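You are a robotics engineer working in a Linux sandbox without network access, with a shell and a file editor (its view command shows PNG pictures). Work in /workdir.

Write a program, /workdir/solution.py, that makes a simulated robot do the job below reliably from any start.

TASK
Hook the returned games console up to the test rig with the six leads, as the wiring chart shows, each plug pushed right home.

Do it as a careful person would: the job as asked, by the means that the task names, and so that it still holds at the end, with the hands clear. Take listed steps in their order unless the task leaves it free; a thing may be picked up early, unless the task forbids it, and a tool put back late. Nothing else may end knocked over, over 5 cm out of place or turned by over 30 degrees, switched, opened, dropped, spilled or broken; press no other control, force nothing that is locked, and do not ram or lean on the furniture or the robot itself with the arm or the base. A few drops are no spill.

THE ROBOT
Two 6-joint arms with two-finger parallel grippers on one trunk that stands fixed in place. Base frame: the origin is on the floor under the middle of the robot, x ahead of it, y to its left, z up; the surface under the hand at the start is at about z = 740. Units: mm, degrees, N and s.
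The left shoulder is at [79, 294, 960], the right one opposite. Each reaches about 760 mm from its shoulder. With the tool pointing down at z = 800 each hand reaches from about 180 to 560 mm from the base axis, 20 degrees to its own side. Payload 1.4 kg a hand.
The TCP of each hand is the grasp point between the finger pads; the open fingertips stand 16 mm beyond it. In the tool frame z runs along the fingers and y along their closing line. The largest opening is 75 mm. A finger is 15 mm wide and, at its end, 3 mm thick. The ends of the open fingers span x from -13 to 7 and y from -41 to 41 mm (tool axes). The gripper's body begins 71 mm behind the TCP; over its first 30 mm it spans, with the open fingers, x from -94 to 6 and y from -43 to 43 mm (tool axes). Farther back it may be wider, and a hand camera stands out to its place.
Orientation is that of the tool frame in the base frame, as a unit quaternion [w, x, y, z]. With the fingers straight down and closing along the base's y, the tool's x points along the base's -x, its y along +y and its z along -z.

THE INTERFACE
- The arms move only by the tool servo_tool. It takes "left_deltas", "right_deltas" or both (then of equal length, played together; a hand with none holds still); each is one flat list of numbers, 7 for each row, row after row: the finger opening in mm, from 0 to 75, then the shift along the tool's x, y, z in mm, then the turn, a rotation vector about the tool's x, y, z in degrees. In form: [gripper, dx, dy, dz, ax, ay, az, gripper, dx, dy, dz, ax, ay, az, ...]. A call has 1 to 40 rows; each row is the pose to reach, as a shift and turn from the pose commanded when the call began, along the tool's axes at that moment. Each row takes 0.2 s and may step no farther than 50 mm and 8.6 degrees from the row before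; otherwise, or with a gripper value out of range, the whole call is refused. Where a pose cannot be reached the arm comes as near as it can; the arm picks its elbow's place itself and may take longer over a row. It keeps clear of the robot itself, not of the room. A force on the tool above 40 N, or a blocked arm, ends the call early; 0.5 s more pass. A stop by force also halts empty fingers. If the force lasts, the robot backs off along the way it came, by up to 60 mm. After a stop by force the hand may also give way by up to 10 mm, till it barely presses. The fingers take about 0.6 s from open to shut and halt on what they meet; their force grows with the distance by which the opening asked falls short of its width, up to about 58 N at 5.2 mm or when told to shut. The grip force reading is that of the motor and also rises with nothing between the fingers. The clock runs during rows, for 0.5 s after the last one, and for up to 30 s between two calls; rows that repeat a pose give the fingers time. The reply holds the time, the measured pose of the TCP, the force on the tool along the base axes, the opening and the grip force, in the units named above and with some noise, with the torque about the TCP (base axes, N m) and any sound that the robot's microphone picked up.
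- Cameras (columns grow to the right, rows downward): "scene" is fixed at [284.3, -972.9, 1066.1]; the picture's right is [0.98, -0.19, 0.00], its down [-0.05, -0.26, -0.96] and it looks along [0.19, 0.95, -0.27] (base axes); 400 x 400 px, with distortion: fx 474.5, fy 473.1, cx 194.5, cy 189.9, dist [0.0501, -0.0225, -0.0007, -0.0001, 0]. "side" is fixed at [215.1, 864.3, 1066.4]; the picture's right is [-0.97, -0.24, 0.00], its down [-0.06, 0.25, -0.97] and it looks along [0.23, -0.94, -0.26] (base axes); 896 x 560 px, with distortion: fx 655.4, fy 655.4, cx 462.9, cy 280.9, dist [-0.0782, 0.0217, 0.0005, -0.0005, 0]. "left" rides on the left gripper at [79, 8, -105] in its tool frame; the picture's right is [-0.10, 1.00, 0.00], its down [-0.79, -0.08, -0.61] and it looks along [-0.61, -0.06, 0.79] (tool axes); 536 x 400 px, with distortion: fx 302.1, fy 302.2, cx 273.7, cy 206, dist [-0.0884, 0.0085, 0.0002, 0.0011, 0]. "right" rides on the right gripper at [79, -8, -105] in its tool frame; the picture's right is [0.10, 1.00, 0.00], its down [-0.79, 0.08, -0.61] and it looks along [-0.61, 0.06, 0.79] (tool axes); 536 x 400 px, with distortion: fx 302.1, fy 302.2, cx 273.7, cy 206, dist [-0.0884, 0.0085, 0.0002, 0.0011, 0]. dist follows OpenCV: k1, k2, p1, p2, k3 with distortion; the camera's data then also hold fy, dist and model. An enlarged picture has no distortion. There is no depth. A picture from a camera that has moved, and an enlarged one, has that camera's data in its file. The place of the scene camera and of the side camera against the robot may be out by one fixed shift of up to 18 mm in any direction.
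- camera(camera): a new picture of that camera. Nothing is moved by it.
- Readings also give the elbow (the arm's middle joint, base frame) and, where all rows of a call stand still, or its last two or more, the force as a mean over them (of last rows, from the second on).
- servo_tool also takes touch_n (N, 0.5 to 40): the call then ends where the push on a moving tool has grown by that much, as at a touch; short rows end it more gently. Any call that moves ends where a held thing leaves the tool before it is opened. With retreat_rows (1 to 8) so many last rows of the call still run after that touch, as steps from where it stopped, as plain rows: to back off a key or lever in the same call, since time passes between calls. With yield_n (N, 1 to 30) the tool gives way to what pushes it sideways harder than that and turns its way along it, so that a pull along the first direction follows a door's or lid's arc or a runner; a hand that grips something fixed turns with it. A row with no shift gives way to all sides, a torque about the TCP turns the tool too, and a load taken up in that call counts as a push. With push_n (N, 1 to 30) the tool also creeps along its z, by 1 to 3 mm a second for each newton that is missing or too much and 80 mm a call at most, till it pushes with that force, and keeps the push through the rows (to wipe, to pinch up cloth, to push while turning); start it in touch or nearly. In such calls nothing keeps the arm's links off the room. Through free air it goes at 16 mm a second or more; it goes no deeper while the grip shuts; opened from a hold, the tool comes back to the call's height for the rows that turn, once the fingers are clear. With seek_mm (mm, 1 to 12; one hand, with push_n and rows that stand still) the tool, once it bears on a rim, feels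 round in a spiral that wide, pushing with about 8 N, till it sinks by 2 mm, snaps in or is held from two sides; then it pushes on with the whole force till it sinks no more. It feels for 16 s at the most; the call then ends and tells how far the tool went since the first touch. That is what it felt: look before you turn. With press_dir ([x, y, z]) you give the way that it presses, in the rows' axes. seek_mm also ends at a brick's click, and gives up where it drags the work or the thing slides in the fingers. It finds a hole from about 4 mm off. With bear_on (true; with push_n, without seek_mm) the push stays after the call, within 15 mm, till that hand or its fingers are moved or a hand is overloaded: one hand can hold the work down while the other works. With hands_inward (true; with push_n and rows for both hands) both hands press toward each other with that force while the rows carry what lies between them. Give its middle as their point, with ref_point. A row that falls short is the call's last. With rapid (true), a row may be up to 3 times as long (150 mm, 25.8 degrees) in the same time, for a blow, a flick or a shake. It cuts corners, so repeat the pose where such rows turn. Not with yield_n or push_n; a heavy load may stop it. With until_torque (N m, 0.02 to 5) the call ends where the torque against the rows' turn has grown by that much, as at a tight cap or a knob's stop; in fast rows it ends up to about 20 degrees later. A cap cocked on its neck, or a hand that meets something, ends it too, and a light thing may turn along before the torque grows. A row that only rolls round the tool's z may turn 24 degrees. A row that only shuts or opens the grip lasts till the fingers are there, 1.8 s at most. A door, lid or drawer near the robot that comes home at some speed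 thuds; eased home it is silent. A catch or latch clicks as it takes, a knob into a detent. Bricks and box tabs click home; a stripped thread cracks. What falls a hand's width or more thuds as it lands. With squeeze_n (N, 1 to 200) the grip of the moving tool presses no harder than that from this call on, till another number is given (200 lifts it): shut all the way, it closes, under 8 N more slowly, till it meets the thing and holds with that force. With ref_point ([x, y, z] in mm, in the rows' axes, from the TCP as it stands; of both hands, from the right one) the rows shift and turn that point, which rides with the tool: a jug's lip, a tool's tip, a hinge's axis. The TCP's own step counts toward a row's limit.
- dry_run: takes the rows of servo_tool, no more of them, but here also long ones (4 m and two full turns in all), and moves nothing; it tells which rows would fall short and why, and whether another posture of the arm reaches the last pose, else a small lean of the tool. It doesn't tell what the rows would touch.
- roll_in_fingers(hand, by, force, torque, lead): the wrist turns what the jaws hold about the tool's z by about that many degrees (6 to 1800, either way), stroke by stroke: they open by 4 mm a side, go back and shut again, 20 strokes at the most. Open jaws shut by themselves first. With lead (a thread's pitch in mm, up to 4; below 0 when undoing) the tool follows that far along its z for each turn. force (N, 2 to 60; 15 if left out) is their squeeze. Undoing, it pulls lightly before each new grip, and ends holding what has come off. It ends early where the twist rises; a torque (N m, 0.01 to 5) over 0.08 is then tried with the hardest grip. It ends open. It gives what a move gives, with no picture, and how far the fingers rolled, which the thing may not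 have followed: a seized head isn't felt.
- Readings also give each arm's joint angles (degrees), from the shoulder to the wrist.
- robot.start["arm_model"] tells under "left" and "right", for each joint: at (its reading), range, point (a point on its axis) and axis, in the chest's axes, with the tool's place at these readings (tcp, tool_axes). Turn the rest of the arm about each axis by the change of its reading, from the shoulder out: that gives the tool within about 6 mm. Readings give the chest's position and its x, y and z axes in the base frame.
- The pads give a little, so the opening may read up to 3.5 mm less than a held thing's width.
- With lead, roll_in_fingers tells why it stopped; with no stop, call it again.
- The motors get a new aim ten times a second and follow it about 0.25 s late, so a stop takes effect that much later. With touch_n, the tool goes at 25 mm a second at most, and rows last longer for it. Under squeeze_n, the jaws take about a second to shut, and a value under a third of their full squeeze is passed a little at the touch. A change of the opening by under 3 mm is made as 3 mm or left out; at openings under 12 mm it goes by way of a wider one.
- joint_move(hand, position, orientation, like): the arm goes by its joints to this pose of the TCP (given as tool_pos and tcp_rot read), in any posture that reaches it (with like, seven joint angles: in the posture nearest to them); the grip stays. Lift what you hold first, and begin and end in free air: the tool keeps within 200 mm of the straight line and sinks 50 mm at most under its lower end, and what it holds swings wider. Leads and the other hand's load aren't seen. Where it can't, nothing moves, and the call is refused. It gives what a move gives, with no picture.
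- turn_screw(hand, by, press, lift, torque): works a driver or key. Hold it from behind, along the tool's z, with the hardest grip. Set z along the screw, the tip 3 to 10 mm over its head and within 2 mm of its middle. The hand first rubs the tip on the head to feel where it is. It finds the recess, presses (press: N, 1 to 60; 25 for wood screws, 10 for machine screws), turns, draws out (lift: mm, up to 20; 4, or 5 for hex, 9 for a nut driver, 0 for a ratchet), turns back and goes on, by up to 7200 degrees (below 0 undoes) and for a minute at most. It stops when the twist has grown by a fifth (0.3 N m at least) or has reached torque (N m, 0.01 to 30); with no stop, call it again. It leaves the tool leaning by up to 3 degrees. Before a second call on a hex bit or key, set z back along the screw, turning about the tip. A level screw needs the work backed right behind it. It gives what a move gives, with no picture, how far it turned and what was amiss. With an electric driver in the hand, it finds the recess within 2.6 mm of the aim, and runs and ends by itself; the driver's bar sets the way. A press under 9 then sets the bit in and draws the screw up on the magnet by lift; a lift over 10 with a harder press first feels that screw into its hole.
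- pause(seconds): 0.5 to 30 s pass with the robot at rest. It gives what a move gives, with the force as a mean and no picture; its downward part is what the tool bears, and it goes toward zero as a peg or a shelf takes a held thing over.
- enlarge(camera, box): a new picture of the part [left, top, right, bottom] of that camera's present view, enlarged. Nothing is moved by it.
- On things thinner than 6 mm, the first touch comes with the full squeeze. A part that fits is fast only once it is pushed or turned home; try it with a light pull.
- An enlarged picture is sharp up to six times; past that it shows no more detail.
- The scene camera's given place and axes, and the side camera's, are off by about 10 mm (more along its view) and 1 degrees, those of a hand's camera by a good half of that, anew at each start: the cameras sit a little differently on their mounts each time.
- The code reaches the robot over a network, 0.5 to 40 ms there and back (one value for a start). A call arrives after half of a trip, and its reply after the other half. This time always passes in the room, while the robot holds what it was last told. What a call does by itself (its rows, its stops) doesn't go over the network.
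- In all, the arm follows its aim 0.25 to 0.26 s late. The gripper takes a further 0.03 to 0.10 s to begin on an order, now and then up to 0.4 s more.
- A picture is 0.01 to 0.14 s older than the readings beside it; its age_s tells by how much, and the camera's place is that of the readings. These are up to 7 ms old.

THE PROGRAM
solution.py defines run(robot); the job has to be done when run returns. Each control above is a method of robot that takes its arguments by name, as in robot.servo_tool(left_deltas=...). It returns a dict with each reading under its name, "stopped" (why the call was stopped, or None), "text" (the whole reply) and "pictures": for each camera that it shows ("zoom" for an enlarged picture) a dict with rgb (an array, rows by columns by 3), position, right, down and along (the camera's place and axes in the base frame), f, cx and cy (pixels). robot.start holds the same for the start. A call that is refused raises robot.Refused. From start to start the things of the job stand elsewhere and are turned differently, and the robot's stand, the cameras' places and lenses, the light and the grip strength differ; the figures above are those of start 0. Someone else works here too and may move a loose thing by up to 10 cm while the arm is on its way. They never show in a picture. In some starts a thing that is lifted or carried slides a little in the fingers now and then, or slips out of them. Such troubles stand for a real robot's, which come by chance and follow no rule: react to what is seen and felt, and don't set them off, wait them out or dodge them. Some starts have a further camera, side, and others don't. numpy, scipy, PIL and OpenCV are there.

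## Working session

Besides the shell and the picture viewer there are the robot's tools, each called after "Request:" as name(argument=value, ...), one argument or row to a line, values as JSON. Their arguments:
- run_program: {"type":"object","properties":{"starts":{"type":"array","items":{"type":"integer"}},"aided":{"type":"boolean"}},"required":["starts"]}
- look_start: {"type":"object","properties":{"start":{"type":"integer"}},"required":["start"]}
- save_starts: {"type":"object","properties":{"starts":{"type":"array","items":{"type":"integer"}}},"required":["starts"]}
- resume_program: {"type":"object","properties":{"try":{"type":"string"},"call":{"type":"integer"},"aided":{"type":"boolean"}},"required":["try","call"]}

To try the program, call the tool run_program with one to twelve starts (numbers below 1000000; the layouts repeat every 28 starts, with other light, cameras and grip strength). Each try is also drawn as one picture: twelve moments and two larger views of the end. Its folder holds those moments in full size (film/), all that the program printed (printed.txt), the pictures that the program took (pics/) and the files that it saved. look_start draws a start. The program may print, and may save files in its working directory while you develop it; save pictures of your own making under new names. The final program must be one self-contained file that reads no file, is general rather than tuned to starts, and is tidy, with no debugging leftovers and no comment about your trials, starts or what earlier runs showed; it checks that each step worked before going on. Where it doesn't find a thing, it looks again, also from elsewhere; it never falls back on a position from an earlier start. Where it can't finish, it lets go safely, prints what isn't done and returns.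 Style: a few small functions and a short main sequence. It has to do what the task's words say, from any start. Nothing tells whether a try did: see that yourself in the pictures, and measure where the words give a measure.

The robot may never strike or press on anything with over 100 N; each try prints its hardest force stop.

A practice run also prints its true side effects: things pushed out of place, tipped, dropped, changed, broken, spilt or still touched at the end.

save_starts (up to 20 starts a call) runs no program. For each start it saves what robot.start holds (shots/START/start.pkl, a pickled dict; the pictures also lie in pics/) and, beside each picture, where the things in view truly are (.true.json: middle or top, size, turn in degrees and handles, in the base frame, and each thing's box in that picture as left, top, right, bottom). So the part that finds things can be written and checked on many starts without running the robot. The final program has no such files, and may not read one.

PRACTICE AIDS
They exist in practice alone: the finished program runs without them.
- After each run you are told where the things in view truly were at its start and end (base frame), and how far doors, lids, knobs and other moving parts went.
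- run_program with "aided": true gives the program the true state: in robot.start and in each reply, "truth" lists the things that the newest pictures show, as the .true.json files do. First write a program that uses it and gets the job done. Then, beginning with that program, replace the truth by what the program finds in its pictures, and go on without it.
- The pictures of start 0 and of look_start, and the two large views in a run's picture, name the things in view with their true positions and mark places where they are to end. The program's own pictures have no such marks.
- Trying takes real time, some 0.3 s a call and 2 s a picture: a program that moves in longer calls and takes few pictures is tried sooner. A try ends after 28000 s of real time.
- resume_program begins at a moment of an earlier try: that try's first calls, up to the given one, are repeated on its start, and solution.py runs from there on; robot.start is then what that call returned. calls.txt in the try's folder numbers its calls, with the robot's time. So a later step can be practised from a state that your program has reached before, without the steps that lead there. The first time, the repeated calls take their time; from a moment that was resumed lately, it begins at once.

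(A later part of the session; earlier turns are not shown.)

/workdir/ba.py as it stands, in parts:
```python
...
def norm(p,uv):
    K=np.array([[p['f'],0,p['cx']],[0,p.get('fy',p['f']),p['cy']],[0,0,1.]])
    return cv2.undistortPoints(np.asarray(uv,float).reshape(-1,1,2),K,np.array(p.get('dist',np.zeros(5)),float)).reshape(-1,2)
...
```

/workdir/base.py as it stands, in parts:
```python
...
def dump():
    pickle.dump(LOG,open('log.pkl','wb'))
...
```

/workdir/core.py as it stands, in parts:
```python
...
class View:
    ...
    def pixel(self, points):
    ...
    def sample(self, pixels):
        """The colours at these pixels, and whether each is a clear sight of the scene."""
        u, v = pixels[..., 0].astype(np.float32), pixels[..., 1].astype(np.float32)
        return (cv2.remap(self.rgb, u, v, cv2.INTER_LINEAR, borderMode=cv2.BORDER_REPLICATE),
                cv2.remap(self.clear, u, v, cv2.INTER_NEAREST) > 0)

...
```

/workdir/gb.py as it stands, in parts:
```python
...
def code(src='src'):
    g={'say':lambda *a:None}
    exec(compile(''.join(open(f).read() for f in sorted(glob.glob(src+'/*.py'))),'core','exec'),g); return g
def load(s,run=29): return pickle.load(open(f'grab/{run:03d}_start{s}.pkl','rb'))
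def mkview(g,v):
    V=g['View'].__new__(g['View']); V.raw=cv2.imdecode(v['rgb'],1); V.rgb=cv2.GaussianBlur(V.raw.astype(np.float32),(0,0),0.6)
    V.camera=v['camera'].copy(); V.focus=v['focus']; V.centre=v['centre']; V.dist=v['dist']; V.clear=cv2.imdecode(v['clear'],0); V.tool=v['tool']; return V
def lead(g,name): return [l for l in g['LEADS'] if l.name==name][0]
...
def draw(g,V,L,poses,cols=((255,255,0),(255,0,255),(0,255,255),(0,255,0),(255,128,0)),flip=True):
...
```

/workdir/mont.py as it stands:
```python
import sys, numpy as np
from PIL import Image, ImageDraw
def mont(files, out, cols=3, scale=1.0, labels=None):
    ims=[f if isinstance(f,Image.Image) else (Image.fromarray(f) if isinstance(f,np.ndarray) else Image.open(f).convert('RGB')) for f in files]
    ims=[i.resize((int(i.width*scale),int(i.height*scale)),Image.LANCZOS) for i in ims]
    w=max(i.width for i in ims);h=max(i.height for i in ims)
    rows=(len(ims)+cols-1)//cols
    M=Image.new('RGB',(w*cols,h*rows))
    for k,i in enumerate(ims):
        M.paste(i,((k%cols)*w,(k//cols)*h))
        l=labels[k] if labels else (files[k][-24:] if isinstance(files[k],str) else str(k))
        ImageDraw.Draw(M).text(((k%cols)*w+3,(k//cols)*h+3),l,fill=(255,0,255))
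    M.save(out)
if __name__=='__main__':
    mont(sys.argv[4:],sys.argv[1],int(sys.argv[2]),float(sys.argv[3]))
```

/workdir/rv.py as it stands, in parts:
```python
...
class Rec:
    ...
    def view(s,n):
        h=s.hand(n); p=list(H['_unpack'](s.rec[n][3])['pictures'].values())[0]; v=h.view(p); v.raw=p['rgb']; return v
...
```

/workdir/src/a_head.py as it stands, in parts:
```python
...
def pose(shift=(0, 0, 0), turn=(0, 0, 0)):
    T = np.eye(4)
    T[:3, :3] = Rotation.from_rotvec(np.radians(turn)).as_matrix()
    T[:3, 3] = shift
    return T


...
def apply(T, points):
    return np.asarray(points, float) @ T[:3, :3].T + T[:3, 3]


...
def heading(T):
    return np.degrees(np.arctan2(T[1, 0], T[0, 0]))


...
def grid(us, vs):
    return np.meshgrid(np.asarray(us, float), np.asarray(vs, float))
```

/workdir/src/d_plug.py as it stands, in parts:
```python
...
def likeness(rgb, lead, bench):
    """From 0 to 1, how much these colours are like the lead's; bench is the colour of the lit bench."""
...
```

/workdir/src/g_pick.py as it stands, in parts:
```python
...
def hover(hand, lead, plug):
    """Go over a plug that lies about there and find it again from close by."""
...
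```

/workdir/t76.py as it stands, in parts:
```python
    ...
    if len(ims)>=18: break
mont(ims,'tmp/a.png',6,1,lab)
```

```bash
cd /workdir && cat > t80.py <<'EOF'
import sys,pickle
from gb import *
g=code(); globals().update({k:g[k] for k in('apply','pose','likeness','grid','heading','unit')})
S=pickle.load(open('grab/hover.set','rb'))
def cabled(view,lead,plug):
    xs,ys=grid(range(3,28,2),range(-15,16))
    colours,seen=view.sample(view.pixel(apply(plug,np.stack([-lead.body[0]-xs,ys,0*xs-1],-1))))
    like=(likeness(colours,lead,np.median(colours,(0,1)))*seen)
    return like[abs(ys[:,0])<2.5].mean(0)[:5].mean(), like[abs(ys[:,0])<6].max(0)[6:].mean()
rows=[]
for e in S:
    L=lead(g,e['lead']); V=mkview(g,e['view']); p=e['plug']
    mid=apply(p,(-L.body[0]/2,0,0)); kind='?'
    if e['truth']:
        c,y,t=min(e['truth'],key=lambda t:np.linalg.norm(t[0][:2]-mid[:2])); d=np.linalg.norm(c[:2]-mid[:2]); a=abs((y-heading(p)+180)%360-180)
        kind='none' if d>35 else 'ok' if a<30 else 'rev' if a>150 else 'askew'
    elif e['lead']!='yellow': kind='none'
    e['kind']=kind; e['rear']=cabled(V,L,p); e['front']=cabled(V,L,p@pose((-L.body[0],0,0),(0,0,180)))
    if kind not in('ok','?') or e['share']+e['tail']<1.5 or min(e['rear'])<0.7:
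        print(e['run'],e['n'],e['lead'],kind,'sh',e['share'],'tail',e['tail'],'near',e['near'],'rear',np.round(e['rear'],2).tolist(),'front',np.round(e['front'],2).tolist())
print(len(S))
pickle.dump(S,open('grab/hover.set','wb'))
EOF
python3 t80.py | sed -E 's/(\.[0-9]{2})[0-9]+/\1/g; s/_start/./' | cut -c1-110
```

```text
029.37 77 red none sh 0.74 tail 1.0 near 2.0 rear [0.99, 1.0] front [0.40, 0.0]
029.37 109 red none sh 0.63 tail 0.86 near 2.0 rear [0.99, 1.0] front [0.88, 0.14]
029.37 115 red none sh 0.64 tail 1.0 near 2.0 rear [0.73, 0.99] front [0.40, 0.0]
029.37 420 black none sh 0.73 tail 0.94 near 2.0 rear [0.82, 1.0] front [0.67, 0.0]
029.53 420 black ok sh 0.95 tail 0.11 near 1.0 rear [0.89, 1.0] front [0.12, 0.95]
029.53 1043 white ok sh 0.92 tail 1.0 near 1.0 rear [0.67, 1.0] front [0.40, 0.0]
029.59 220 blue ok sh 0.92 tail 0.25 near 2.0 rear [1.0, 0.56] front [0.41, 0.0]
029.63 749 white ok sh 0.98 tail 0.44 near 2.0 rear [0.70, 0.70] front [0.95, 0.03]
029.66 357 red ok sh 0.56 tail 0.69 near 2.0 rear [0.99, 1.0] front [1.0, 0.28]
029.66 401 red ok sh 0.56 tail 0.71 near 2.0 rear [0.97, 1.0] front [1.0, 0.23]
029.66 555 red ok sh 0.86 tail 0.71 near 2.0 rear [0.93, 0.56] front [0.51, 0.0]
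029.66 1145 white ok sh 0.93 tail 1.0 near 1.0 rear [0.69, 1.0] front [0.74, 0.0]
029.67 53 black ok sh 0.56 tail -0.03 near 0.0 rear [0.0, 0.0] front [0.0, 0.01]
029.67 389 black ok sh 0.8 tail 1.0 near 2.0 rear [0.28, 1.0] front [0.09, 0.0]
029.67 600 black ok sh 0.8 tail 0.62 near 3.0 rear [0.46, 0.75] front [0.60, 0.0]
029.67 1134 white ok sh 0.97 tail 0.99 near 1.0 rear [0.68, 1.0] front [0.79, 0.02]
029.67 1207 red ok sh 0.97 tail 0.56 near 2.0 rear [0.95, 0.56] front [0.40, 0.0]
029.67 1238 red ok sh 0.51 tail 0.99 near 2.0 rear [0.50, 1.0] front [0.58, 0.0]
029.67 1303 red ok sh 0.57 tail 0.84 near 2.0 rear [1.0, 0.86] front [0.95, 0.14]
029.67 1313 red ok sh 0.69 tail 0.43 near 1.0 rear [0.93, 0.56] front [0.95, 0.14]
029.67 1336 red rev sh 0.59 tail -0.33 near 2.0 rear [0.0, 0.0] front [1.0, 0.34]
029.67 1359 red ok sh 0.62 tail 0.59 near 2.0 rear [1.0, 0.86] front [0.95, 0.14]
029.67 1365 red rev sh 0.48 tail -0.76 near 0.0 rear [0.02, 0.05] front [0.0, 0.86]
029.67 1386 red ok sh 0.53 tail 0.69 near 2.0 rear [1.0, 0.86] front [0.94, 0.0]
029.67 1445 red rev sh 0.68 tail -0.49 near 2.0 rear [0.97, 0.14] front [1.0, 0.70]
029.67 1448 red rev sh 0.52 tail -0.0 near 1.0 rear [0.25, 0.0] front [0.97, 0.0]
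029.67 1469 red ok sh 0.6 tail 0.42 near 2.0 rear [1.0, 0.70] front [1.0, 0.28]
029.67 1472 red rev sh 0.52 tail 0.01 near 2.0 rear [0.12, 0.0] front [0.41, 0.0]
029.67 1495 red ok sh 0.61 tail 0.61 near 2.0 rear [1.0, 0.81] front [1.0, 0.20]
029.67 1518 red ok sh 0.6 tail 0.56 near 2.0 rear [1.0, 0.70] front [0.97, 0.14]
029.67 1521 red rev sh 0.49 tail 0.02 near 2.0 rear [0.43, 0.0] front [0.38, 0.0]
029.67 1542 red ok sh 0.59 tail 0.81 near 2.0 rear [1.0, 0.86] front [0.88, 0.01]
029.67 1552 red ok sh 0.61 tail 0.13 near 1.0 rear [1.0, 0.56] front [1.0, 0.40]
029.67 1661 red rev sh 0.66 tail -0.52 near 2.0 rear [0.97, 0.14] front [1.0, 0.70]
029.67 1664 red rev sh 0.57 tail 0.05 near 2.0 rear [0.68, 0.0] front [0.34, 0.0]
029.67 1687 red rev sh 0.53 tail 0.05 near 2.0 rear [0.20, 0.0] front [0.89, 0.0]
029.69 1248 yellow ? sh 0.91 tail 0.71 near 2.0 rear [0.99, 0.63] front [0.60, 0.0]
029.69 1447 white ok sh 0.65 tail 0.93 near 1.0 rear [0.66, 1.0] front [0.25, 0.10]
029.71 593 yellow ? sh 0.98 tail 0.76 near 2.0 rear [0.64, 0.95] front [0.60, 0.0]
029.71 793 white ok sh 0.98 tail 0.96 near 1.0 rear [0.5, 1.0] front [0.20, 0.17]
029.73 412 white ok sh 0.93 tail 1.0 near 1.0 rear [0.57, 1.0] front [0.40, 0.0]
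029.77 215 black none sh 0.54 tail 0.0 near 1.0 rear [0.0, 0.0] front [0.0, 0.0]
029.77 218 black ok sh 0.87 tail 1.0 near 2.0 rear [0.62, 1.0] front [0.60, 0.0]
029.77 275 black ok sh 0.47 tail 0.56 near 2.0 rear [0.75, 1.0] front [0.34, 0.34]
029.77 278 black none sh 0.45 tail 0.53 near 1.0 rear [0.17, 0.31] front [0.0, 0.0]
029.77 281 black none sh 0.5 tail -0.06 near 1.0 rear [0.03, 0.27] front [0.46, 0.0]
029.77 308 black ok sh 0.85 tail 0.07 near 1.0 rear [0.85, 1.0] front [0.0, 0.62]
029.77 317 black none sh 0.74 tail 0.0 near 1.0 rear [0.0, 0.0] front [0.0, 0.0]
029.77 341 black ok sh 0.59 tail 0.05 near 1.0 rear [0.51, 1.0] front [0.0, 0.77]
029.77 344 black none sh 0.69 tail 0.0 near 1.0 rear [0.0, 0.0] front [0.07, 0.0]
029.77 353 black none sh 0.53 tail -0.24 near 1.0 rear [0.05, 0.01] front [0.03, 0.0]
029.77 374 black ok sh 0.6 tail 0.17 near 1.0 rear [0.62, 1.0] front [0.0, 0.69]
029.77 377 black none sh 0.72 tail 0.0 near 0.0 rear [0.0, 0.0] front [0.0, 0.0]
029.77 380 black none sh 0.77 tail 0.0 near 0.0 rear [0.0, 0.0] front [0.0, 0.0]
029.77 404 black ok sh 0.47 tail -0.19 near 1.0 rear [0.47, 0.70] front [0.0, 0.55]
029.77 407 black none sh 0.79 tail 0.0 near 1.0 rear [0.0, 0.0] front [0.0, 0.0]
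029.77 413 black none sh 0.49 tail -0.21 near 1.0 rear [0.00, 0.07] front [0.80, 0.14]
029.77 948 black ok sh 0.98 tail 1.0 near 2.0 rear [0.57, 1.0] front [0.61, 0.0]
029.78 173 white ok sh 0.84 tail 1.0 near 1.0 rear [0.61, 0.70] front [0.17, 0.0]
029.78 1049 black ok sh 0.95 tail 1.0 near 2.0 rear [0.68, 1.0] front [0.68, 0.0]
034.101 259 black ok sh 0.67 tail 0.2 near 2.0 rear [0.0, 0.0] front [0.60, 0.0]
034.101 262 black none sh 0.7 tail 0.0 near 0.0 rear [0.0, 0.0] front [0.20, 0.0]
034.101 289 black ok sh 0.87 tail 0.0 near 2.0 rear [0.0, 0.0] front [0.5, 0.0]
034.101 295 black none sh 0.7 tail 0.12 near 1.0 rear [0.0, 0.02] front [0.05, 0.0]
034.101 319 black ok sh 0.93 tail 0.0 near 2.0 rear [0.0, 0.0] front [0.60, 0.0]
034.101 328 black none sh 0.77 tail 0.0 near 0.0 rear [0.0, 0.0] front [0.00, 0.0]
034.101 349 black ok sh 1.0 tail 0.03 near 3.0 rear [0.0, 0.0] front [0.60, 0.0]
034.101 352 black none sh 0.71 tail 0.0 near 0.0 rear [0.0, 0.0] front [0.05, 0.0]
034.101 379 black ok sh 0.93 tail 0.0 near 2.0 rear [0.0, 0.0] front [0.60, 0.0]
034.101 385 black none sh 0.7 tail 0.02 near 0.0 rear [0.0, 0.01] front [0.09, 0.0]
034.101 410 white ok sh 0.97 tail 0.96 near 1.0 rear [0.68, 1.0] front [0.20, 0.03]
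034.101 632 blue ok sh 1.0 tail 0.44 near 8.0 rear [0.98, 1.0] front [0.51, 0.36]
034.101 739 yellow ? sh 0.93 tail 1.0 near 4.0 rear [0.33, 1.0] front [0.60, 0.0]
034.101 792 yellow ? sh 0.77 tail 1.0 near 4.0 rear [0.51, 1.0] front [0.60, 0.0]
034.101 1301 green ok sh 0.98 tail 0.98 near 2.0 rear [0.62, 1.0] front [0.40, 0.0]
034.110 222 red ok sh 0.96 tail 0.42 near 4.0 rear [1.0, 1.0] front [0.40, 0.0]
034.110 659 white ok sh 0.86 tail 0.58 near 1.0 rear [0.75, 0.86] front [0.76, 0.0]
034.110 728 yellow ? sh 0.81 tail 0.31 near 2.0 rear [0.55, 0.31] front [0.60, 0.0]
034.110 831 yellow ? sh 0.88 tail 1.0 near 2.0 rear [0.27, 1.0] front [0.07, 0.0]
034.110 1052 blue ok sh 0.84 tail 0.71 near 2.0 rear [0.99, 0.67] front [0.01, 0.00]
034.110 1124 blue ok sh 0.85 tail 0.47 near 2.0 rear [0.36, 0.5] front [0.56, 0.0]
034.66 841 white ok sh 0.91 tail 0.75 near 1.0 rear [0.62, 0.89] front [0.79, 0.02]
034.67 259 black ok sh 0.78 tail 1.0 near 4.0 rear [0.54, 1.0] front [0.60, 0.0]
034.69 765 white ok sh 0.94 tail 0.94 near 1.0 rear [0.55, 1.0] front [0.70, 0.00]
034.69 846 white none sh 0.56 tail 0.15 near 1.0 rear [0.0, 0.02] front [0.0, 0.00]
034.69 849 white none sh 0.46 tail -0.02 near 0.0 rear [0.0, 0.0] front [0.0, 0.07]
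034.69 879 white none sh 0.61 tail 0.21 near 1.0 rear [0.0, 0.03] front [0.0, 0.0]
034.69 963 white askew sh 0.59 tail 1.0 near 0.0 rear [0.62, 1.0] front [0.40, 0.0]
034.69 969 white askew sh 0.77 tail 0.86 near 0.0 rear [0.68, 0.89] front [0.07, 0.0]
034.69 1038 white ok sh 0.89 tail 0.62 near 1.0 rear [0.91, 0.63] front [0.15, 0.0]
034.69 1044 white ok sh 0.79 tail 0.53 near 1.0 rear [0.94, 0.56] front [0.03, 0.15]
034.69 1091 white askew sh 0.92 tail 0.92 near 2.0 rear [0.00, 1.0] front [0.07, 0.34]
034.69 1097 white askew sh 0.82 tail 0.97 near 2.0 rear [0.11, 1.0] front [0.15, 0.03]
034.69 1142 white askew sh 0.89 tail 0.96 near 2.0 rear [1.0, 1.0] front [0.31, 0.09]
034.69 1148 white askew sh 0.85 tail 0.99 near 3.0 rear [1.0, 1.0] front [0.46, 0.01]
034.69 1195 white askew sh 0.84 tail 0.9 near 2.0 rear [0.12, 1.0] front [0.20, 0.17]
034.69 1201 white askew sh 0.81 tail 1.0 near 2.0 rear [0.40, 1.0] front [0.0, 0.0]
034.69 1289 white rev sh 0.48 tail 1.0 near 2.0 rear [0.18, 1.0] front [0.60, 0.0]
034.69 1379 white rev sh 0.79 tail 1.0 near 2.0 rear [0.33, 1.0] front [0.58, 0.0]
034.69 1385 white rev sh 0.79 tail 1.0 near 2.0 rear [0.38, 1.0] front [0.92, 0.0]
034.69 1424 white rev sh 0.9 tail 0.85 near 2.0 rear [0.63, 0.93] front [0.00, 0.05]
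034.69 1430 white rev sh 0.88 tail 1.0 near 2.0 rear [0.28, 1.0] front [0.74, 0.0]
034.69 1475 white rev sh 0.89 tail 1.0 near 2.0 rear [0.34, 1.0] front [0.10, 0.02]
034.69 1481 white rev sh 0.86 tail 1.0 near 2.0 rear [0.37, 1.0] front [0.00, 0.0]
034.69 1525 white rev sh 0.62 tail 0.47 near 3.0 rear [0.86, 0.56] front [0.87, 0.0]
034.69 1534 white none sh 0.48 tail -0.72 near 1.0 rear [0.20, 0.38] front [0.28, 0.07]
034.69 1568 white rev sh 0.57 tail 0.65 near 2.0 rear [0.88, 0.70] front [0.87, 0.0]
034.69 1611 white rev sh 0.67 tail 0.55 near 2.0 rear [0.93, 0.68] front [0.91, 0.0]
034.77 340 black none sh 0.48 tail 0.0 near 2.0 rear [0.07, 1.0] front [0.28, 1.0]
034.77 343 black none sh 0.76 tail 1.0 near 4.0 rear [0.75, 1.0] front [0.60, 0.0]
034.77 402 black ok sh 1.0 tail 1.0 near 3.0 rear [0.66, 1.0] front [0.60, 0.0]
034.77 560 white ok sh 0.85 tail 0.84 near 1.0 rear [0.56, 0.86] front [0.50, 0.0]
034.86 514 white ok sh 0.77 tail 0.73 near 1.0 rear [0.62, 0.74] front [0.93, 0.0]
034.87 253 blue ok sh 0.97 tail 0.5 near 4.0 rear [0.93, 0.70] front [0.5, 0.0]
034.93 71 red none sh 0.77 tail 0.99 near 4.0 rear [0.76, 0.99] front [0.62, 0.0]
034.93 83 red none sh 0.83 tail 0.96 near 2.0 rear [0.33, 0.66] front [0.57, 0.0]
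034.93 113 red none sh 0.54 tail 0.97 near 4.0 rear [0.40, 0.56] front [0.58, 0.0]
034.93 119 red ok sh 0.81 tail 0.41 near 4.0 rear [1.0, 0.43] front [0.40, 0.0]
034.93 140 red none sh 0.7 tail 0.67 near 4.0 rear [1.0, 0.52] front [0.60, 0.0]
034.93 146 red none sh 0.56 tail 0.97 near 4.0 rear [0.49, 0.64] front [0.44, 0.0]
034.93 174 red none sh 0.71 tail 0.4 near 4.0 rear [1.0, 0.43] front [0.61, 0.0]
034.93 215 red none sh 0.51 tail 0.96 near 4.0 rear [0.46, 0.56] front [0.60, 0.0]
034.93 221 red none sh 0.57 tail 0.93 near 4.0 rear [0.50, 0.61] front [0.40, 0.0]
034.93 251 red none sh 0.54 tail 0.97 near 4.0 rear [0.49, 0.58] front [0.60, 0.0]
034.93 257 red none sh 0.53 tail 0.95 near 4.0 rear [0.62, 0.75] front [0.40, 0.0]
034.93 981 red none sh 0.46 tail 0.33 near 2.0 rear [0.60, 0.55] front [0.69, 0.43]
034.93 1051 red none sh 0.47 tail -0.57 near 2.0 rear [0.0, 0.43] front [0.0, 1.0]
034.93 1054 red rev sh 0.66 tail -0.22 near 4.0 rear [0.12, 0.47] front [1.0, 1.0]
034.93 1078 red none sh 0.67 tail 0.51 near 4.0 rear [1.0, 1.0] front [1.0, 0.28]
034.93 1105 red none sh 0.55 tail 0.28 near 4.0 rear [0.99, 1.0] front [0.05, 0.54]
034.93 1108 red none sh 0.45 tail 1.0 near 2.0 rear [0.0, 1.0] front [0.0, 0.0]
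034.93 1114 red none sh 0.46 tail -0.57 near 2.0 rear [0.0, 0.43] front [0.0, 1.0]
034.93 1147 red none sh 0.67 tail 0.56 near 2.0 rear [0.99, 1.0] front [1.0, 0.31]
034.93 1240 red ok sh 0.66 tail 0.08 near 4.0 rear [1.0, 1.0] front [0.10, 0.46]
034.93 1270 red none sh 0.61 tail 0.26 near 4.0 rear [1.0, 1.0] front [0.15, 0.51]
034.93 1297 red none sh 0.66 tail 0.37 near 2.0 rear [1.0, 1.0] front [0.87, 0.62]
034.93 1327 red none sh 0.56 tail 0.13 near 4.0 rear [1.0, 1.0] front [0.10, 0.61]
034.93 1363 red none sh 0.51 tail 0.3 near 4.0 rear [0.98, 1.0] front [0.25, 0.50]
034.93 1390 red none sh 0.63 tail 0.46 near 4.0 rear [0.97, 1.0] front [0.88, 0.33]
034.93 1486 red rev sh 0.68 tail -0.17 near 4.0 rear [0.14, 0.46] front [1.0, 1.0]
034.93 1516 red none sh 0.66 tail 0.31 near 4.0 rear [0.99, 1.0] front [1.0, 0.68]
034.93 1519 red none sh 0.48 tail 0.0 near 0.0 rear [0.0, 1.0] front [0.0, 1.0]
034.93 1546 red none sh 0.6 tail 0.12 near 4.0 rear [0.99, 1.0] front [0.11, 0.49]
034.93 1606 red none sh 0.54 tail 0.86 near 4.0 rear [0.38, 0.80] front [0.5, 0.0]
034.93 1612 red ok sh 0.83 tail 0.34 near 2.0 rear [1.0, 0.43] front [0.40, 0.0]
034.95 861 white ok sh 0.89 tail 0.91 near 1.0 rear [0.66, 1.0] front [0.61, 0.0]
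034.95 924 white ok sh 0.98 tail 0.96 near 1.0 rear [0.67, 1.0] front [0.17, 0.07]
037.32 338 white ok sh 0.89 tail 0.84 near 1.0 rear [0.60, 0.86] front [0.20, 0.14]
037.32 406 white ok sh 0.95 tail 0.75 near 2.0 rear [0.62, 0.86] front [0.79, 0.03]
037.32 532 white ok sh 0.89 tail 0.85 near 2.0 rear [0.67, 0.86] front [0.80, 0.0]
037.32 563 white ok sh 0.92 tail 0.67 near 1.0 rear [0.66, 0.70] front [0.79, 0.0]
037.32 939 black ok sh 0.98 tail 1.0 near 4.0 rear [0.60, 1.0] front [0.62, 0.0]
037.32 1015 black ok sh 1.0 tail 1.0 near 5.0 rear [0.68, 1.0] front [0.61, 0.0]
037.32 1072 black ok sh 0.97 tail 0.95 near 5.0 rear [0.27, 0.54] front [0.60, 0.0]
037.33 760 blue askew sh 0.54 tail 0.84 near 4.0 rear [0.92, 0.89] front [0.46, 0.05]
037.33 766 blue askew sh 0.82 tail 0.44 near 4.0 rear [0.95, 0.61] front [0.85, 0.07]
037.33 855 blue none sh 0.59 tail 0.97 near 4.0 rear [0.98, 1.0] front [0.66, 0.0]
037.40 653 black none sh 0.53 tail -0.85 near 4.0 rear [0.15, 0.0] front [0.37, 1.0]
037.40 656 black none sh 0.55 tail 0.45 near 0.0 rear [0.31, 0.80] front [0.0, 0.10]
037.40 773 white ok sh 0.85 tail 0.78 near 1.0 rear [0.47, 0.86] front [0.76, 0.05]
037.40 1009 white ok sh 0.77 tail 0.91 near 1.0 rear [0.47, 1.0] front [0.47, 0.05]
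037.40 1474 black ok sh 0.95 tail 1.0 near 4.0 rear [0.64, 1.0] front [0.63, 0.0]
037.41 704 white askew sh 0.87 tail 0.74 near 1.0 rear [0.74, 0.75] front [0.17, 0.0]
037.41 710 white askew sh 0.9 tail 0.88 near 1.0 rear [0.89, 0.91] front [0.15, 0.0]
037.41 741 white askew sh 0.91 tail 0.96 near 2.0 rear [1.0, 1.0] front [0.60, 0.03]
037.41 749 white askew sh 1.0 tail 0.96 near 2.0 rear [0.95, 1.0] front [0.60, 0.00]
037.41 782 white askew sh 0.81 tail 0.99 near 1.0 rear [0.58, 1.0] front [0.74, 0.07]
037.41 788 white askew sh 0.8 tail 0.97 near 2.0 rear [0.86, 1.0] front [0.60, 0.10]
037.45 247 white ok sh 0.98 tail 0.98 near 1.0 rear [0.62, 1.0] front [0.18, 0.03]
037.45 795 black ok sh 1.0 tail 0.89 near 5.0 rear [0.33, 0.74] front [0.60, 0.0]
037.45 839 black ok sh 0.59 tail 0.0 near 4.0 rear [0.0, 0.0] front [0.23, 1.0]
037.45 848 black none sh 0.62 tail 0.0 near 0.0 rear [0.0, 0.0] front [0.0, 0.0]
037.45 869 black ok sh 0.89 tail 0.0 near 4.0 rear [0.00, 0.41] front [0.28, 1.0]
037.45 872 black none sh 0.59 tail -0.03 near 4.0 rear [0.0, 1.0] front [0.05, 1.0]
037.45 878 black none sh 0.57 tail 0.0 near 0.0 rear [0.0, 0.0] front [0.14, 0.0]
037.45 899 black ok sh 0.97 tail 0.0 near 4.0 rear [0.0, 0.18] front [0.28, 1.0]
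037.45 902 black none sh 0.47 tail -0.72 near 0.0 rear [0.0, 0.28] front [0.21, 1.0]
037.45 905 black none sh 0.53 tail 0.0 near 0.0 rear [0.0, 0.0] front [0.01, 0.0]
037.45 929 black ok sh 0.96 tail 0.0 near 4.0 rear [0.0, 0.05] front [0.30, 0.99]
037.45 932 black none sh 0.55 tail -0.19 near 0.0 rear [0.0, 0.81] front [0.05, 1.0]
037.45 935 black none sh 0.62 tail 0.0 near 2.0 rear [0.56, 1.0] front [0.37, 1.0]
037.45 938 black none sh 0.48 tail -0.37 near 1.0 rear [0.0, 0.60] front [0.00, 1.0]
037.45 1265 green rev sh 0.95 tail 0.98 near 2.0 rear [0.99, 1.0] front [0.38, 0.00]
037.45 1335 green rev sh 1.0 tail 0.98 near 2.0 rear [1.0, 1.0] front [0.40, 0.01]
037.45 1428 black ok sh 0.61 tail 0.86 near 3.0 rear [0.74, 0.86] front [0.37, 0.0]
037.46 305 yellow ? sh 0.9 tail 0.65 near 4.0 rear [0.88, 0.66] front [0.72, 0.0]
037.46 315 yellow ? sh 1.0 tail 0.68 near 4.0 rear [1.0, 0.69] front [0.60, 0.0]
037.46 346 yellow ? sh 0.9 tail 0.71 near 4.0 rear [0.40, 0.70] front [0.56, 0.0]
037.46 356 yellow ? sh 0.94 tail 0.64 near 4.0 rear [1.0, 0.66] front [0.60, 0.0]
037.46 387 yellow ? sh 0.84 tail 1.0 near 2.0 rear [0.57, 1.0] front [0.61, 0.0]
037.46 397 yellow ? sh 0.96 tail 0.98 near 4.0 rear [0.27, 1.0] front [0.60, 0.00]
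037.46 428 yellow ? sh 0.88 tail 1.0 near 2.0 rear [0.25, 1.0] front [0.60, 0.0]
037.46 914 white none sh 0.72 tail 1.0 near 1.0 rear [0.62, 1.0] front [0.33, 0.0]
037.54 626 white ok sh 0.95 tail 0.89 near 1.0 rear [0.52, 1.0] front [0.28, 0.03]
037.54 846 blue ok sh 0.98 tail 0.67 near 4.0 rear [0.97, 0.66] front [0.27, 0.00]
037.55 383 black rev sh 0.69 tail -0.43 near 2.0 rear [0.40, 0.0] front [0.95, 0.43]
037.55 386 black none sh 0.5 tail -0.07 near 2.0 rear [0.5, 0.0] front [0.87, 0.0]
037.55 681 white ok sh 0.8 tail 1.0 near 1.0 rear [0.66, 1.0] front [0.73, 0.0]
037.65 71 red none sh 0.85 tail 0.99 near 2.0 rear [0.70, 1.0] front [0.60, 0.0]
037.65 77 red none sh 0.86 tail 0.99 near 4.0 rear [0.81, 1.0] front [0.40, 0.0]
037.65 105 red none sh 0.86 tail 0.99 near 2.0 rear [0.21, 0.62] front [0.50, 0.0]
037.65 432 black none sh 0.85 tail 1.0 near 4.0 rear [0.75, 1.0] front [0.75, 0.0]
037.65 442 black none sh 0.87 tail 0.86 near 4.0 rear [0.92, 0.86] front [0.46, 0.0]
701
```

```bash
cd /workdir && cat > t80.py <<'EOF'
import sys,pickle
from gb import *
g=code(); globals().update({k:g[k] for k in('apply','pose','likeness','grid','heading','unit')})
S=pickle.load(open('grab/hover.set','rb'))
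def cb(view,lead,plug,w,near=6,x0=15):
    def cable(xs, ys):
        colours, seen = view.sample(view.pixel(apply(plug, np.stack([xs, ys, 0 * xs - 1], -1))))
        return (likeness(colours, lead, np.median(colours, (0, 1))) * seen)[abs(ys[:, 0]) < near].max(0).mean()
    xs, ys = grid(range(x0, 28, 2), range(-w, w+1))
    return cable(-lead.body[0] - xs, ys), cable(xs, ys)
V={}
for e in S:
    L=lead(g,e['lead']); v=mkview(g,e['view'])
    e['r']=[cb(v,L,e['plug'],*a) for a in((15,),(30,),(45,),(45,8))]
for k in range(4):
    print(k,{kind:(sum(e['share']+e['r'][k][0]-e['r'][k][1]>1.25 for e in S if e['kind']==kind and (e['lead']in('black','white'))==pl),sum(e['kind']==kind and (e['lead']in('black','white'))==pl for e in S)) for kind in('ok','none') for pl in(True,)},
      {kind:(sum(e['share']+e['r'][k][0]-e['r'][k][1]>1.25 for e in S if e['kind']==kind and (e['lead']in('black','white'))==pl),sum(e['kind']==kind and (e['lead']in('black','white'))==pl for e in S)) for kind in('ok','?') for pl in(False,)})
for e in S:
    if e['kind'] in('ok','?') and min(e['share']+r[0]-r[1] for r in e['r'])<1.3 or e['kind']=='none' and e['lead'] in('black','white') and max(e['share']+abs(r[0]-r[1]) for r in e['r'])>1.2:
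        print(e['run'],e['n'],e['lead'],e['kind'],e['share'],[np.round(np.float64(r),2).tolist() for r in e['r']])
EOF
python3 t80.py | sed -E 's/_start/./; s/np.int64//g' | cut -c1-130
```

```text
0 {'ok': ((197), 213), 'none': ((5), 36)} {'ok': ((277), 286), '?': ((92), 93)}
1 {'ok': ((204), 213), 'none': ((13), 36)} {'ok': ((277), 286), '?': ((92), 93)}
2 {'ok': ((204), 213), 'none': ((17), 36)} {'ok': ((276), 286), '?': ((92), 93)}
3 {'ok': ((203), 213), 'none': ((16), 36)} {'ok': ((276), 286), '?': ((92), 93)}
029.37 420 black none 0.73 [[1.0, 0.0], [1.0, 0.0], [1.0, 0.0], [1.0, 0.0]]
029.53 420 black ok 0.95 [[1.0, 0.96], [1.0, 1.0], [1.0, 1.0], [1.0, 1.0]]
029.59 220 blue ok 0.92 [[0.6, 0.4], [0.6, 0.0], [0.6, 0.99], [0.6, 1.0]]
029.66 357 red ok 0.56 [[1.0, 0.29], [1.0, 0.3], [1.0, 0.3], [1.0, 0.3]]
029.66 401 red ok 0.56 [[1.0, 0.29], [1.0, 0.29], [1.0, 0.29], [1.0, 0.34]]
029.67 53 black ok 0.56 [[0.0, 0.03], [0.0, 0.0], [0.0, 0.0], [0.29, 0.0]]
029.67 1303 red ok 0.57 [[0.86, 0.15], [0.86, 0.16], [0.86, 0.16], [0.86, 0.16]]
029.67 1313 red ok 0.69 [[0.57, 0.17], [0.58, 0.18], [0.59, 0.17], [0.71, 0.19]]
029.67 1469 red ok 0.6 [[0.71, 0.29], [0.71, 0.29], [0.72, 0.29], [0.86, 0.29]]
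029.67 1495 red ok 0.61 [[0.85, 0.23], [0.86, 0.23], [0.86, 0.23], [0.86, 0.23]]
029.67 1518 red ok 0.6 [[0.71, 0.15], [0.73, 0.15], [0.75, 0.15], [0.86, 0.15]]
029.67 1552 red ok 0.61 [[0.57, 0.43], [0.57, 0.44], [0.57, 0.44], [0.71, 0.44]]
029.77 275 black ok 0.47 [[1.0, 0.57], [1.0, 0.0], [1.0, 0.0], [1.0, 0.0]]
029.77 278 black none 0.45 [[0.39, 0.0], [0.83, 0.0], [0.83, 0.0], [0.84, 0.34]]
029.77 308 black ok 0.85 [[1.0, 0.9], [1.0, 0.42], [1.0, 0.3], [1.0, 0.6]]
029.77 317 black none 0.74 [[0.0, 0.0], [1.0, 0.0], [1.0, 0.03], [1.0, 0.04]]
029.77 341 black ok 0.59 [[1.0, 0.95], [0.99, 0.63], [1.0, 0.63], [1.0, 0.63]]
029.77 344 black none 0.69 [[0.0, 0.0], [0.65, 0.0], [0.98, 0.0], [1.0, 0.0]]
029.77 374 black ok 0.6 [[1.0, 0.82], [1.0, 0.72], [1.0, 0.72], [1.0, 0.72]]
029.77 380 black none 0.77 [[0.0, 0.0], [0.9, 0.0], [1.0, 0.0], [1.0, 0.0]]
029.77 404 black ok 0.47 [[0.71, 0.93], [0.64, 0.63], [0.63, 0.63], [1.0, 0.63]]
029.77 407 black none 0.79 [[0.0, 0.0], [0.77, 0.0], [1.0, 0.0], [1.0, 0.0]]
034.101 259 black ok 0.67 [[0.14, 0.0], [1.0, 0.0], [1.0, 0.0], [1.0, 0.0]]
034.101 262 black none 0.7 [[0.0, 0.0], [0.51, 0.0], [0.98, 0.0], [1.0, 0.0]]
034.101 289 black ok 0.87 [[0.0, 0.0], [1.0, 0.0], [1.0, 0.0], [1.0, 0.0]]
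034.101 319 black ok 0.93 [[0.0, 0.0], [1.0, 0.0], [1.0, 0.0], [1.0, 0.0]]
034.101 328 black none 0.77 [[0.0, 0.0], [0.91, 0.0], [1.0, 0.0], [1.0, 0.0]]
034.101 349 black ok 1.0 [[0.04, 0.0], [1.0, 0.0], [1.0, 0.0], [1.0, 0.0]]
034.101 352 black none 0.71 [[0.0, 0.0], [0.77, 0.0], [1.0, 0.0], [1.0, 0.0]]
034.101 379 black ok 0.93 [[0.0, 0.0], [1.0, 0.0], [1.0, 0.0], [1.0, 0.0]]
034.110 728 yellow ? 0.81 [[0.33, 0.02], [0.35, 0.02], [0.37, 0.02], [0.37, 0.02]]
034.110 1124 blue ok 0.85 [[0.47, 0.01], [0.25, 0.05], [0.21, 0.04], [0.22, 0.04]]
034.69 1044 white ok 0.79 [[0.57, 0.05], [0.54, 0.0], [0.49, 0.0], [0.49, 0.0]]
034.77 343 black none 0.76 [[1.0, 0.0], [1.0, 0.0], [1.0, 0.0], [1.0, 0.0]]
034.93 119 red ok 0.81 [[0.43, 0.01], [0.43, 0.0], [0.43, 0.01], [0.43, 0.02]]
034.93 1240 red ok 0.66 [[1.0, 0.88], [1.0, 0.58], [1.0, 0.55], [1.0, 0.56]]
034.93 1612 red ok 0.83 [[0.43, 0.08], [0.43, 0.21], [0.43, 0.46], [0.43, 0.47]]
037.40 653 black none 0.53 [[0.0, 0.88], [0.0, 1.0], [0.0, 1.0], [0.0, 1.0]]
037.40 656 black none 0.55 [[0.57, 0.13], [1.0, 0.12], [1.0, 0.11], [1.0, 0.11]]
037.45 839 black ok 0.59 [[1.0, 1.0], [1.0, 1.0], [1.0, 1.0], [1.0, 1.0]]
037.45 848 black none 0.62 [[0.0, 0.0], [0.44, 0.0], [0.9, 0.0], [0.92, 0.0]]
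037.45 869 black ok 0.89 [[1.0, 1.0], [1.0, 1.0], [1.0, 1.0], [1.0, 1.0]]
037.45 878 black none 0.57 [[0.0, 0.0], [0.6, 0.0], [0.99, 0.0], [1.0, 0.0]]
037.45 899 black ok 0.97 [[1.0, 1.0], [1.0, 1.0], [1.0, 1.0], [1.0, 1.0]]
037.45 905 black none 0.53 [[0.0, 0.0], [0.5, 0.0], [0.94, 0.0], [1.0, 0.0]]
037.45 929 black ok 0.96 [[1.0, 1.0], [1.0, 1.0], [1.0, 1.0], [1.0, 1.0]]
037.46 914 white none 0.72 [[1.0, 0.0], [1.0, 0.0], [1.0, 0.0], [1.0, 0.0]]
037.65 432 black none 0.85 [[1.0, 0.0], [1.0, 0.0], [1.0, 0.0], [1.0, 0.0]]
037.65 442 black none 0.87 [[0.86, 0.0], [0.86, 0.0], [0.86, 0.0], [0.86, 0.0]]
```

```bash
cd /workdir && cat > t81.py <<'EOF'
import sys,pickle
from gb import *
g=code(); S=pickle.load(open('grab/hover.set','rb')); ims=[];lab=[]
for a in sys.argv[1:]:
    r,n=a.split(':'); r=r.replace('.','_start')
    e=[e for e in S if e['run']==r and e['n']==int(n)][0]
    ims.append(draw(g,mkview(g,e['view']),lead(g,e['lead']),[e['plug']])); lab.append(a)
mont(ims,'tmp/a.png',4,0.7,lab)
EOF
python3 t81.py 029.77:317 029.77:380 034.101:262 034.101:328 037.45:848 037.45:878 037.40:653 037.40:656 029.53:420 029.77:308 034.101:289 034.110:728
```

```text
(no output)
```

View /workdir/tmp/a.png

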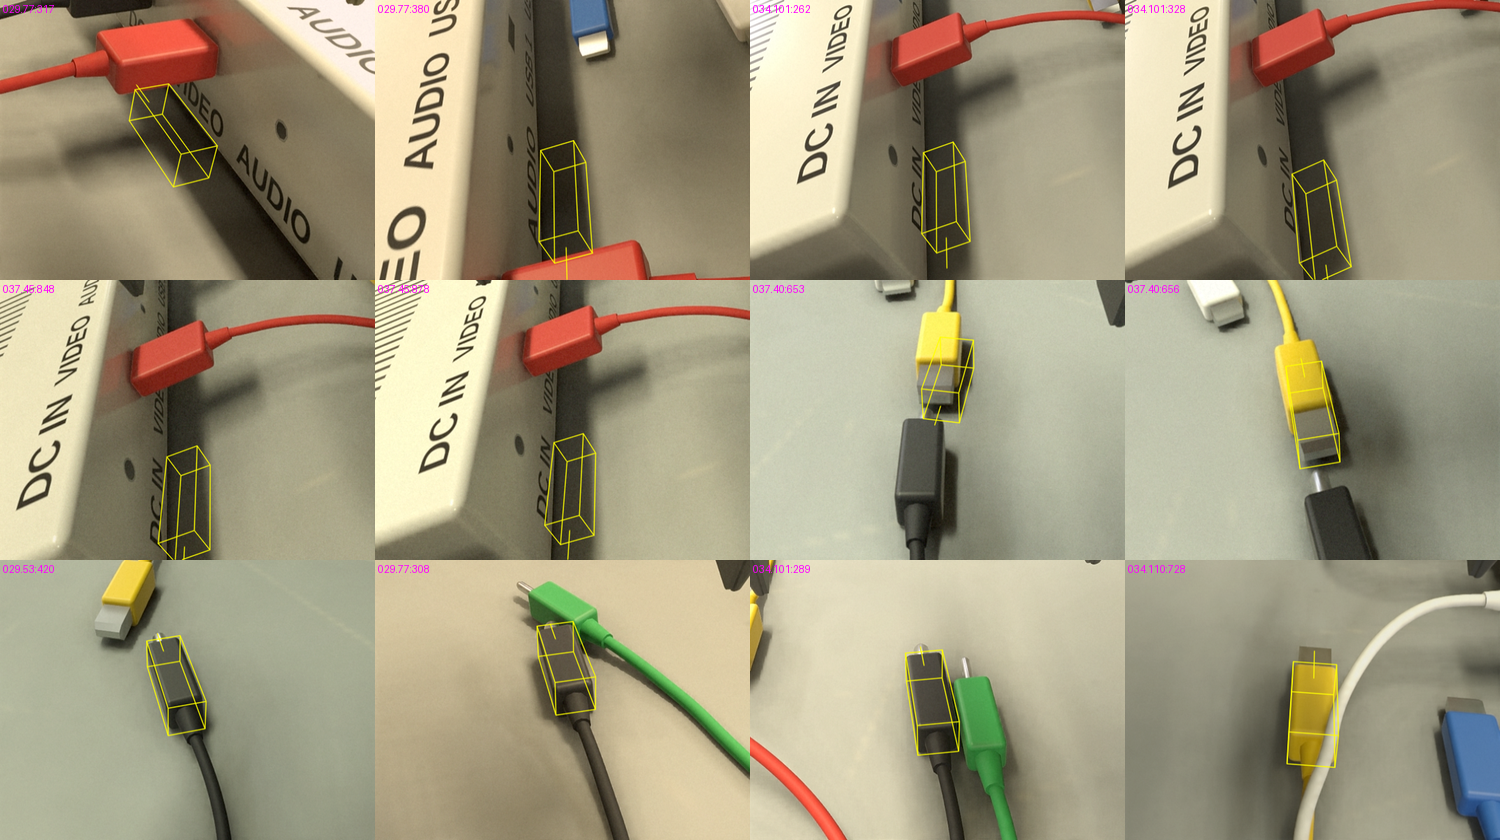

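```bash
cd /workdir && cat > t80.py <<'EOF'
import sys,pickle
from gb import *
g=code(); globals().update({k:g[k] for k in('apply','pose','likeness','grid','heading','unit')})
S=pickle.load(open('grab/hover.set','rb'))
def cb(view,lead,plug,w=35,near=8,x0=15,k=5,c=0.25,x1=34):
    def cable(xs, ys):
        colours, seen = view.sample(view.pixel(apply(plug, np.stack([xs, ys, 0 * xs - 1], -1))))
        sides=[np.roll(colours,s,0) for s in(-k,k)]
        ridge=np.clip(np.min([np.linalg.norm((colours-s)/(colours+s+30),axis=-1) for s in sides],0)/c,0,1)
        return (ridge*likeness(colours, lead, np.median(colours, (0, 1))) * seen)[abs(ys[:, 0]) < near].max(0).mean()
    xs, ys = grid(range(x0, x1, 2), range(-w, w+1))
    return cable(-lead.body[0] - xs, ys), cable(xs, ys)
A=((35,8,15,5,.25,28),(35,8,15,5,.25,34),(35,8,15,4,.25,34),(35,8,15,5,.35,34))
for e in S:
    L=lead(g,e['lead']); v=mkview(g,e['view'])
    e['r']=[cb(v,L,e['plug'],*a) for a in A]
def ok(e,k): return e['share']+e['r'][k][0]-0.5*e['r'][k][1]>1.25
for k in range(4):
    print(k,{(kind,pl):(int(sum(ok(e,k) for e in S if e['kind']==kind and (e['lead']in('black','white'))==pl)),sum(e['kind']==kind and (e['lead']in('black','white'))==pl for e in S)) for kind,pl in(('ok',1),('none',1),('ok',0),('?',0))})
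for e in S:
    if e['kind'] in('ok','?') and min(e['share']+r[0]-r[1] for r in e['r'])<1.3 or e['kind']=='none' and e['lead'] in('black','white') and max(e['share']+max(r) for r in e['r'])>1.15:
        print(e['run'],e['n'],e['lead'],e['kind'],e['share'],[np.round(np.float64(r),2).tolist() for r in e['r']])
EOF
python3 t80.py | sed -E 's/_start/./; s/np.int64//g' | cut -c1-130
```

```text
0 {('ok', 1): (210, 213), ('none', 1): (9, 36), ('ok', 0): (282, 286), ('?', 0): (92, 93)}
1 {('ok', 1): (208, 213), ('none', 1): (8, 36), ('ok', 0): (274, 286), ('?', 0): (92, 93)}
2 {('ok', 1): (208, 213), ('none', 1): (6, 36), ('ok', 0): (274, 286), ('?', 0): (92, 93)}
3 {('ok', 1): (205, 213), ('none', 1): (6, 36), ('ok', 0): (274, 286), ('?', 0): (92, 93)}
029.37 420 black none 0.73 [[1.0, 0.0], [0.9, 0.0], [0.9, 0.0], [0.9, 0.0]]
029.53 420 black ok 0.95 [[1.0, 1.0], [1.0, 1.0], [1.0, 1.0], [1.0, 1.0]]
029.66 357 red ok 0.56 [[1.0, 0.29], [1.0, 0.2], [1.0, 0.2], [1.0, 0.2]]
029.66 401 red ok 0.56 [[1.0, 0.28], [1.0, 0.2], [1.0, 0.2], [1.0, 0.17]]
029.66 555 red ok 0.86 [[0.57, 0.0], [0.4, 0.0], [0.4, 0.0], [0.4, 0.0]]
029.67 53 black ok 0.56 [[0.2, 0.0], [0.14, 0.0], [0.18, 0.0], [0.13, 0.0]]
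029.67 1303 red ok 0.57 [[0.86, 0.16], [0.6, 0.12], [0.6, 0.12], [0.6, 0.12]]
029.67 1313 red ok 0.69 [[0.68, 0.18], [0.47, 0.14], [0.43, 0.14], [0.45, 0.14]]
029.67 1359 red ok 0.62 [[0.84, 0.17], [0.57, 0.12], [0.56, 0.12], [0.55, 0.12]]
029.67 1386 red ok 0.53 [[0.95, 0.02], [0.67, 0.02], [0.63, 0.01], [0.65, 0.02]]
029.67 1469 red ok 0.6 [[0.79, 0.26], [0.55, 0.19], [0.48, 0.19], [0.54, 0.17]]
029.67 1495 red ok 0.61 [[0.86, 0.24], [0.6, 0.17], [0.59, 0.17], [0.58, 0.15]]
029.67 1518 red ok 0.6 [[0.77, 0.15], [0.54, 0.11], [0.54, 0.11], [0.53, 0.11]]
029.67 1542 red ok 0.59 [[0.84, 0.04], [0.57, 0.03], [0.56, 0.02], [0.55, 0.02]]
029.67 1552 red ok 0.61 [[0.66, 0.44], [0.46, 0.31], [0.4, 0.31], [0.41, 0.29]]
029.77 275 black ok 0.47 [[1.0, 0.0], [0.8, 0.0], [0.8, 0.0], [0.8, 0.0]]
029.77 308 black ok 0.85 [[1.0, 0.6], [1.0, 0.47], [1.0, 0.47], [1.0, 0.45]]
029.77 317 black none 0.74 [[0.58, 0.01], [0.59, 0.14], [0.57, 0.13], [0.42, 0.1]]
029.77 341 black ok 0.59 [[1.0, 0.63], [1.0, 0.58], [1.0, 0.58], [1.0, 0.54]]
029.77 344 black none 0.69 [[0.57, 0.0], [0.54, 0.0], [0.49, 0.0], [0.39, 0.0]]
029.77 374 black ok 0.6 [[1.0, 0.69], [1.0, 0.62], [1.0, 0.62], [1.0, 0.52]]
029.77 380 black none 0.77 [[0.39, 0.0], [0.37, 0.0], [0.33, 0.0], [0.27, 0.0]]
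029.77 404 black ok 0.47 [[1.0, 0.62], [0.96, 0.58], [0.92, 0.58], [0.9, 0.57]]
029.77 407 black none 0.79 [[0.39, 0.0], [0.39, 0.0], [0.35, 0.0], [0.28, 0.0]]
029.78 173 white ok 0.84 [[0.71, 0.0], [0.5, 0.0], [0.5, 0.0], [0.4, 0.0]]
034.101 328 black none 0.77 [[0.53, 0.0], [0.51, 0.0], [0.44, 0.0], [0.36, 0.0]]
034.101 352 black none 0.71 [[0.53, 0.0], [0.5, 0.0], [0.49, 0.0], [0.36, 0.0]]
034.110 728 yellow ? 0.81 [[0.34, 0.0], [0.24, 0.0], [0.23, 0.0], [0.2, 0.0]]
034.110 1124 blue ok 0.85 [[0.21, 0.0], [0.15, 0.0], [0.13, 0.0], [0.12, 0.0]]
034.69 1044 white ok 0.79 [[0.5, 0.0], [0.65, 0.0], [0.64, 0.0], [0.62, 0.0]]
034.77 340 black none 0.48 [[1.0, 1.0], [1.0, 1.0], [1.0, 1.0], [1.0, 1.0]]
034.77 343 black none 0.76 [[1.0, 0.0], [1.0, 0.0], [1.0, 0.0], [1.0, 0.0]]
034.86 514 white ok 0.77 [[0.74, 0.0], [0.52, 0.0], [0.52, 0.0], [0.42, 0.0]]
034.93 119 red ok 0.81 [[0.43, 0.0], [0.3, 0.0], [0.3, 0.0], [0.3, 0.0]]
034.93 1240 red ok 0.66 [[1.0, 0.44], [1.0, 0.42], [1.0, 0.35], [1.0, 0.35]]
034.93 1612 red ok 0.83 [[0.43, 0.33], [0.3, 0.38], [0.3, 0.38], [0.3, 0.38]]
037.40 653 black none 0.53 [[0.0, 1.0], [0.1, 0.99], [0.1, 0.98], [0.1, 0.93]]
037.40 656 black none 0.55 [[1.0, 0.12], [0.96, 0.06], [0.93, 0.06], [0.8, 0.06]]
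037.45 839 black ok 0.59 [[1.0, 1.0], [1.0, 1.0], [1.0, 1.0], [1.0, 1.0]]
037.45 869 black ok 0.89 [[1.0, 1.0], [0.7, 1.0], [0.7, 1.0], [0.7, 1.0]]
037.45 872 black none 0.59 [[1.0, 1.0], [1.0, 1.0], [1.0, 1.0], [1.0, 1.0]]
037.45 899 black ok 0.97 [[1.0, 1.0], [0.96, 1.0], [1.0, 1.0], [0.94, 1.0]]
037.45 902 black none 0.47 [[0.85, 1.0], [0.6, 1.0], [0.56, 1.0], [0.6, 1.0]]
037.45 929 black ok 0.96 [[1.0, 1.0], [1.0, 1.0], [1.0, 1.0], [1.0, 1.0]]
037.45 932 black none 0.55 [[0.86, 1.0], [0.6, 1.0], [0.59, 1.0], [0.6, 1.0]]
037.45 935 black none 0.62 [[1.0, 1.0], [1.0, 0.9], [1.0, 0.9], [1.0, 0.9]]
037.45 938 black none 0.48 [[1.0, 1.0], [0.78, 0.8], [0.77, 0.8], [0.78, 0.8]]
037.45 1428 black ok 0.61 [[0.87, 0.0], [0.61, 0.0], [0.61, 0.0], [0.61, 0.0]]
037.46 914 white none 0.72 [[1.0, 0.0], [0.8, 0.0], [0.8, 0.0], [0.8, 0.0]]
037.50 156 white ok 0.79 [[0.71, 0.0], [0.5, 0.0], [0.5, 0.0], [0.43, 0.0]]
037.65 432 black none 0.85 [[1.0, 0.0], [0.8, 0.0], [0.8, 0.0], [0.8, 0.0]]
037.65 442 black none 0.87 [[0.86, 0.0], [0.6, 0.0], [0.6, 0.0], [0.6, 0.0]]
037.65 957 white ok 0.79 [[0.94, 0.01], [0.67, 0.01], [0.7, 0.01], [0.48, 0.0]]
```

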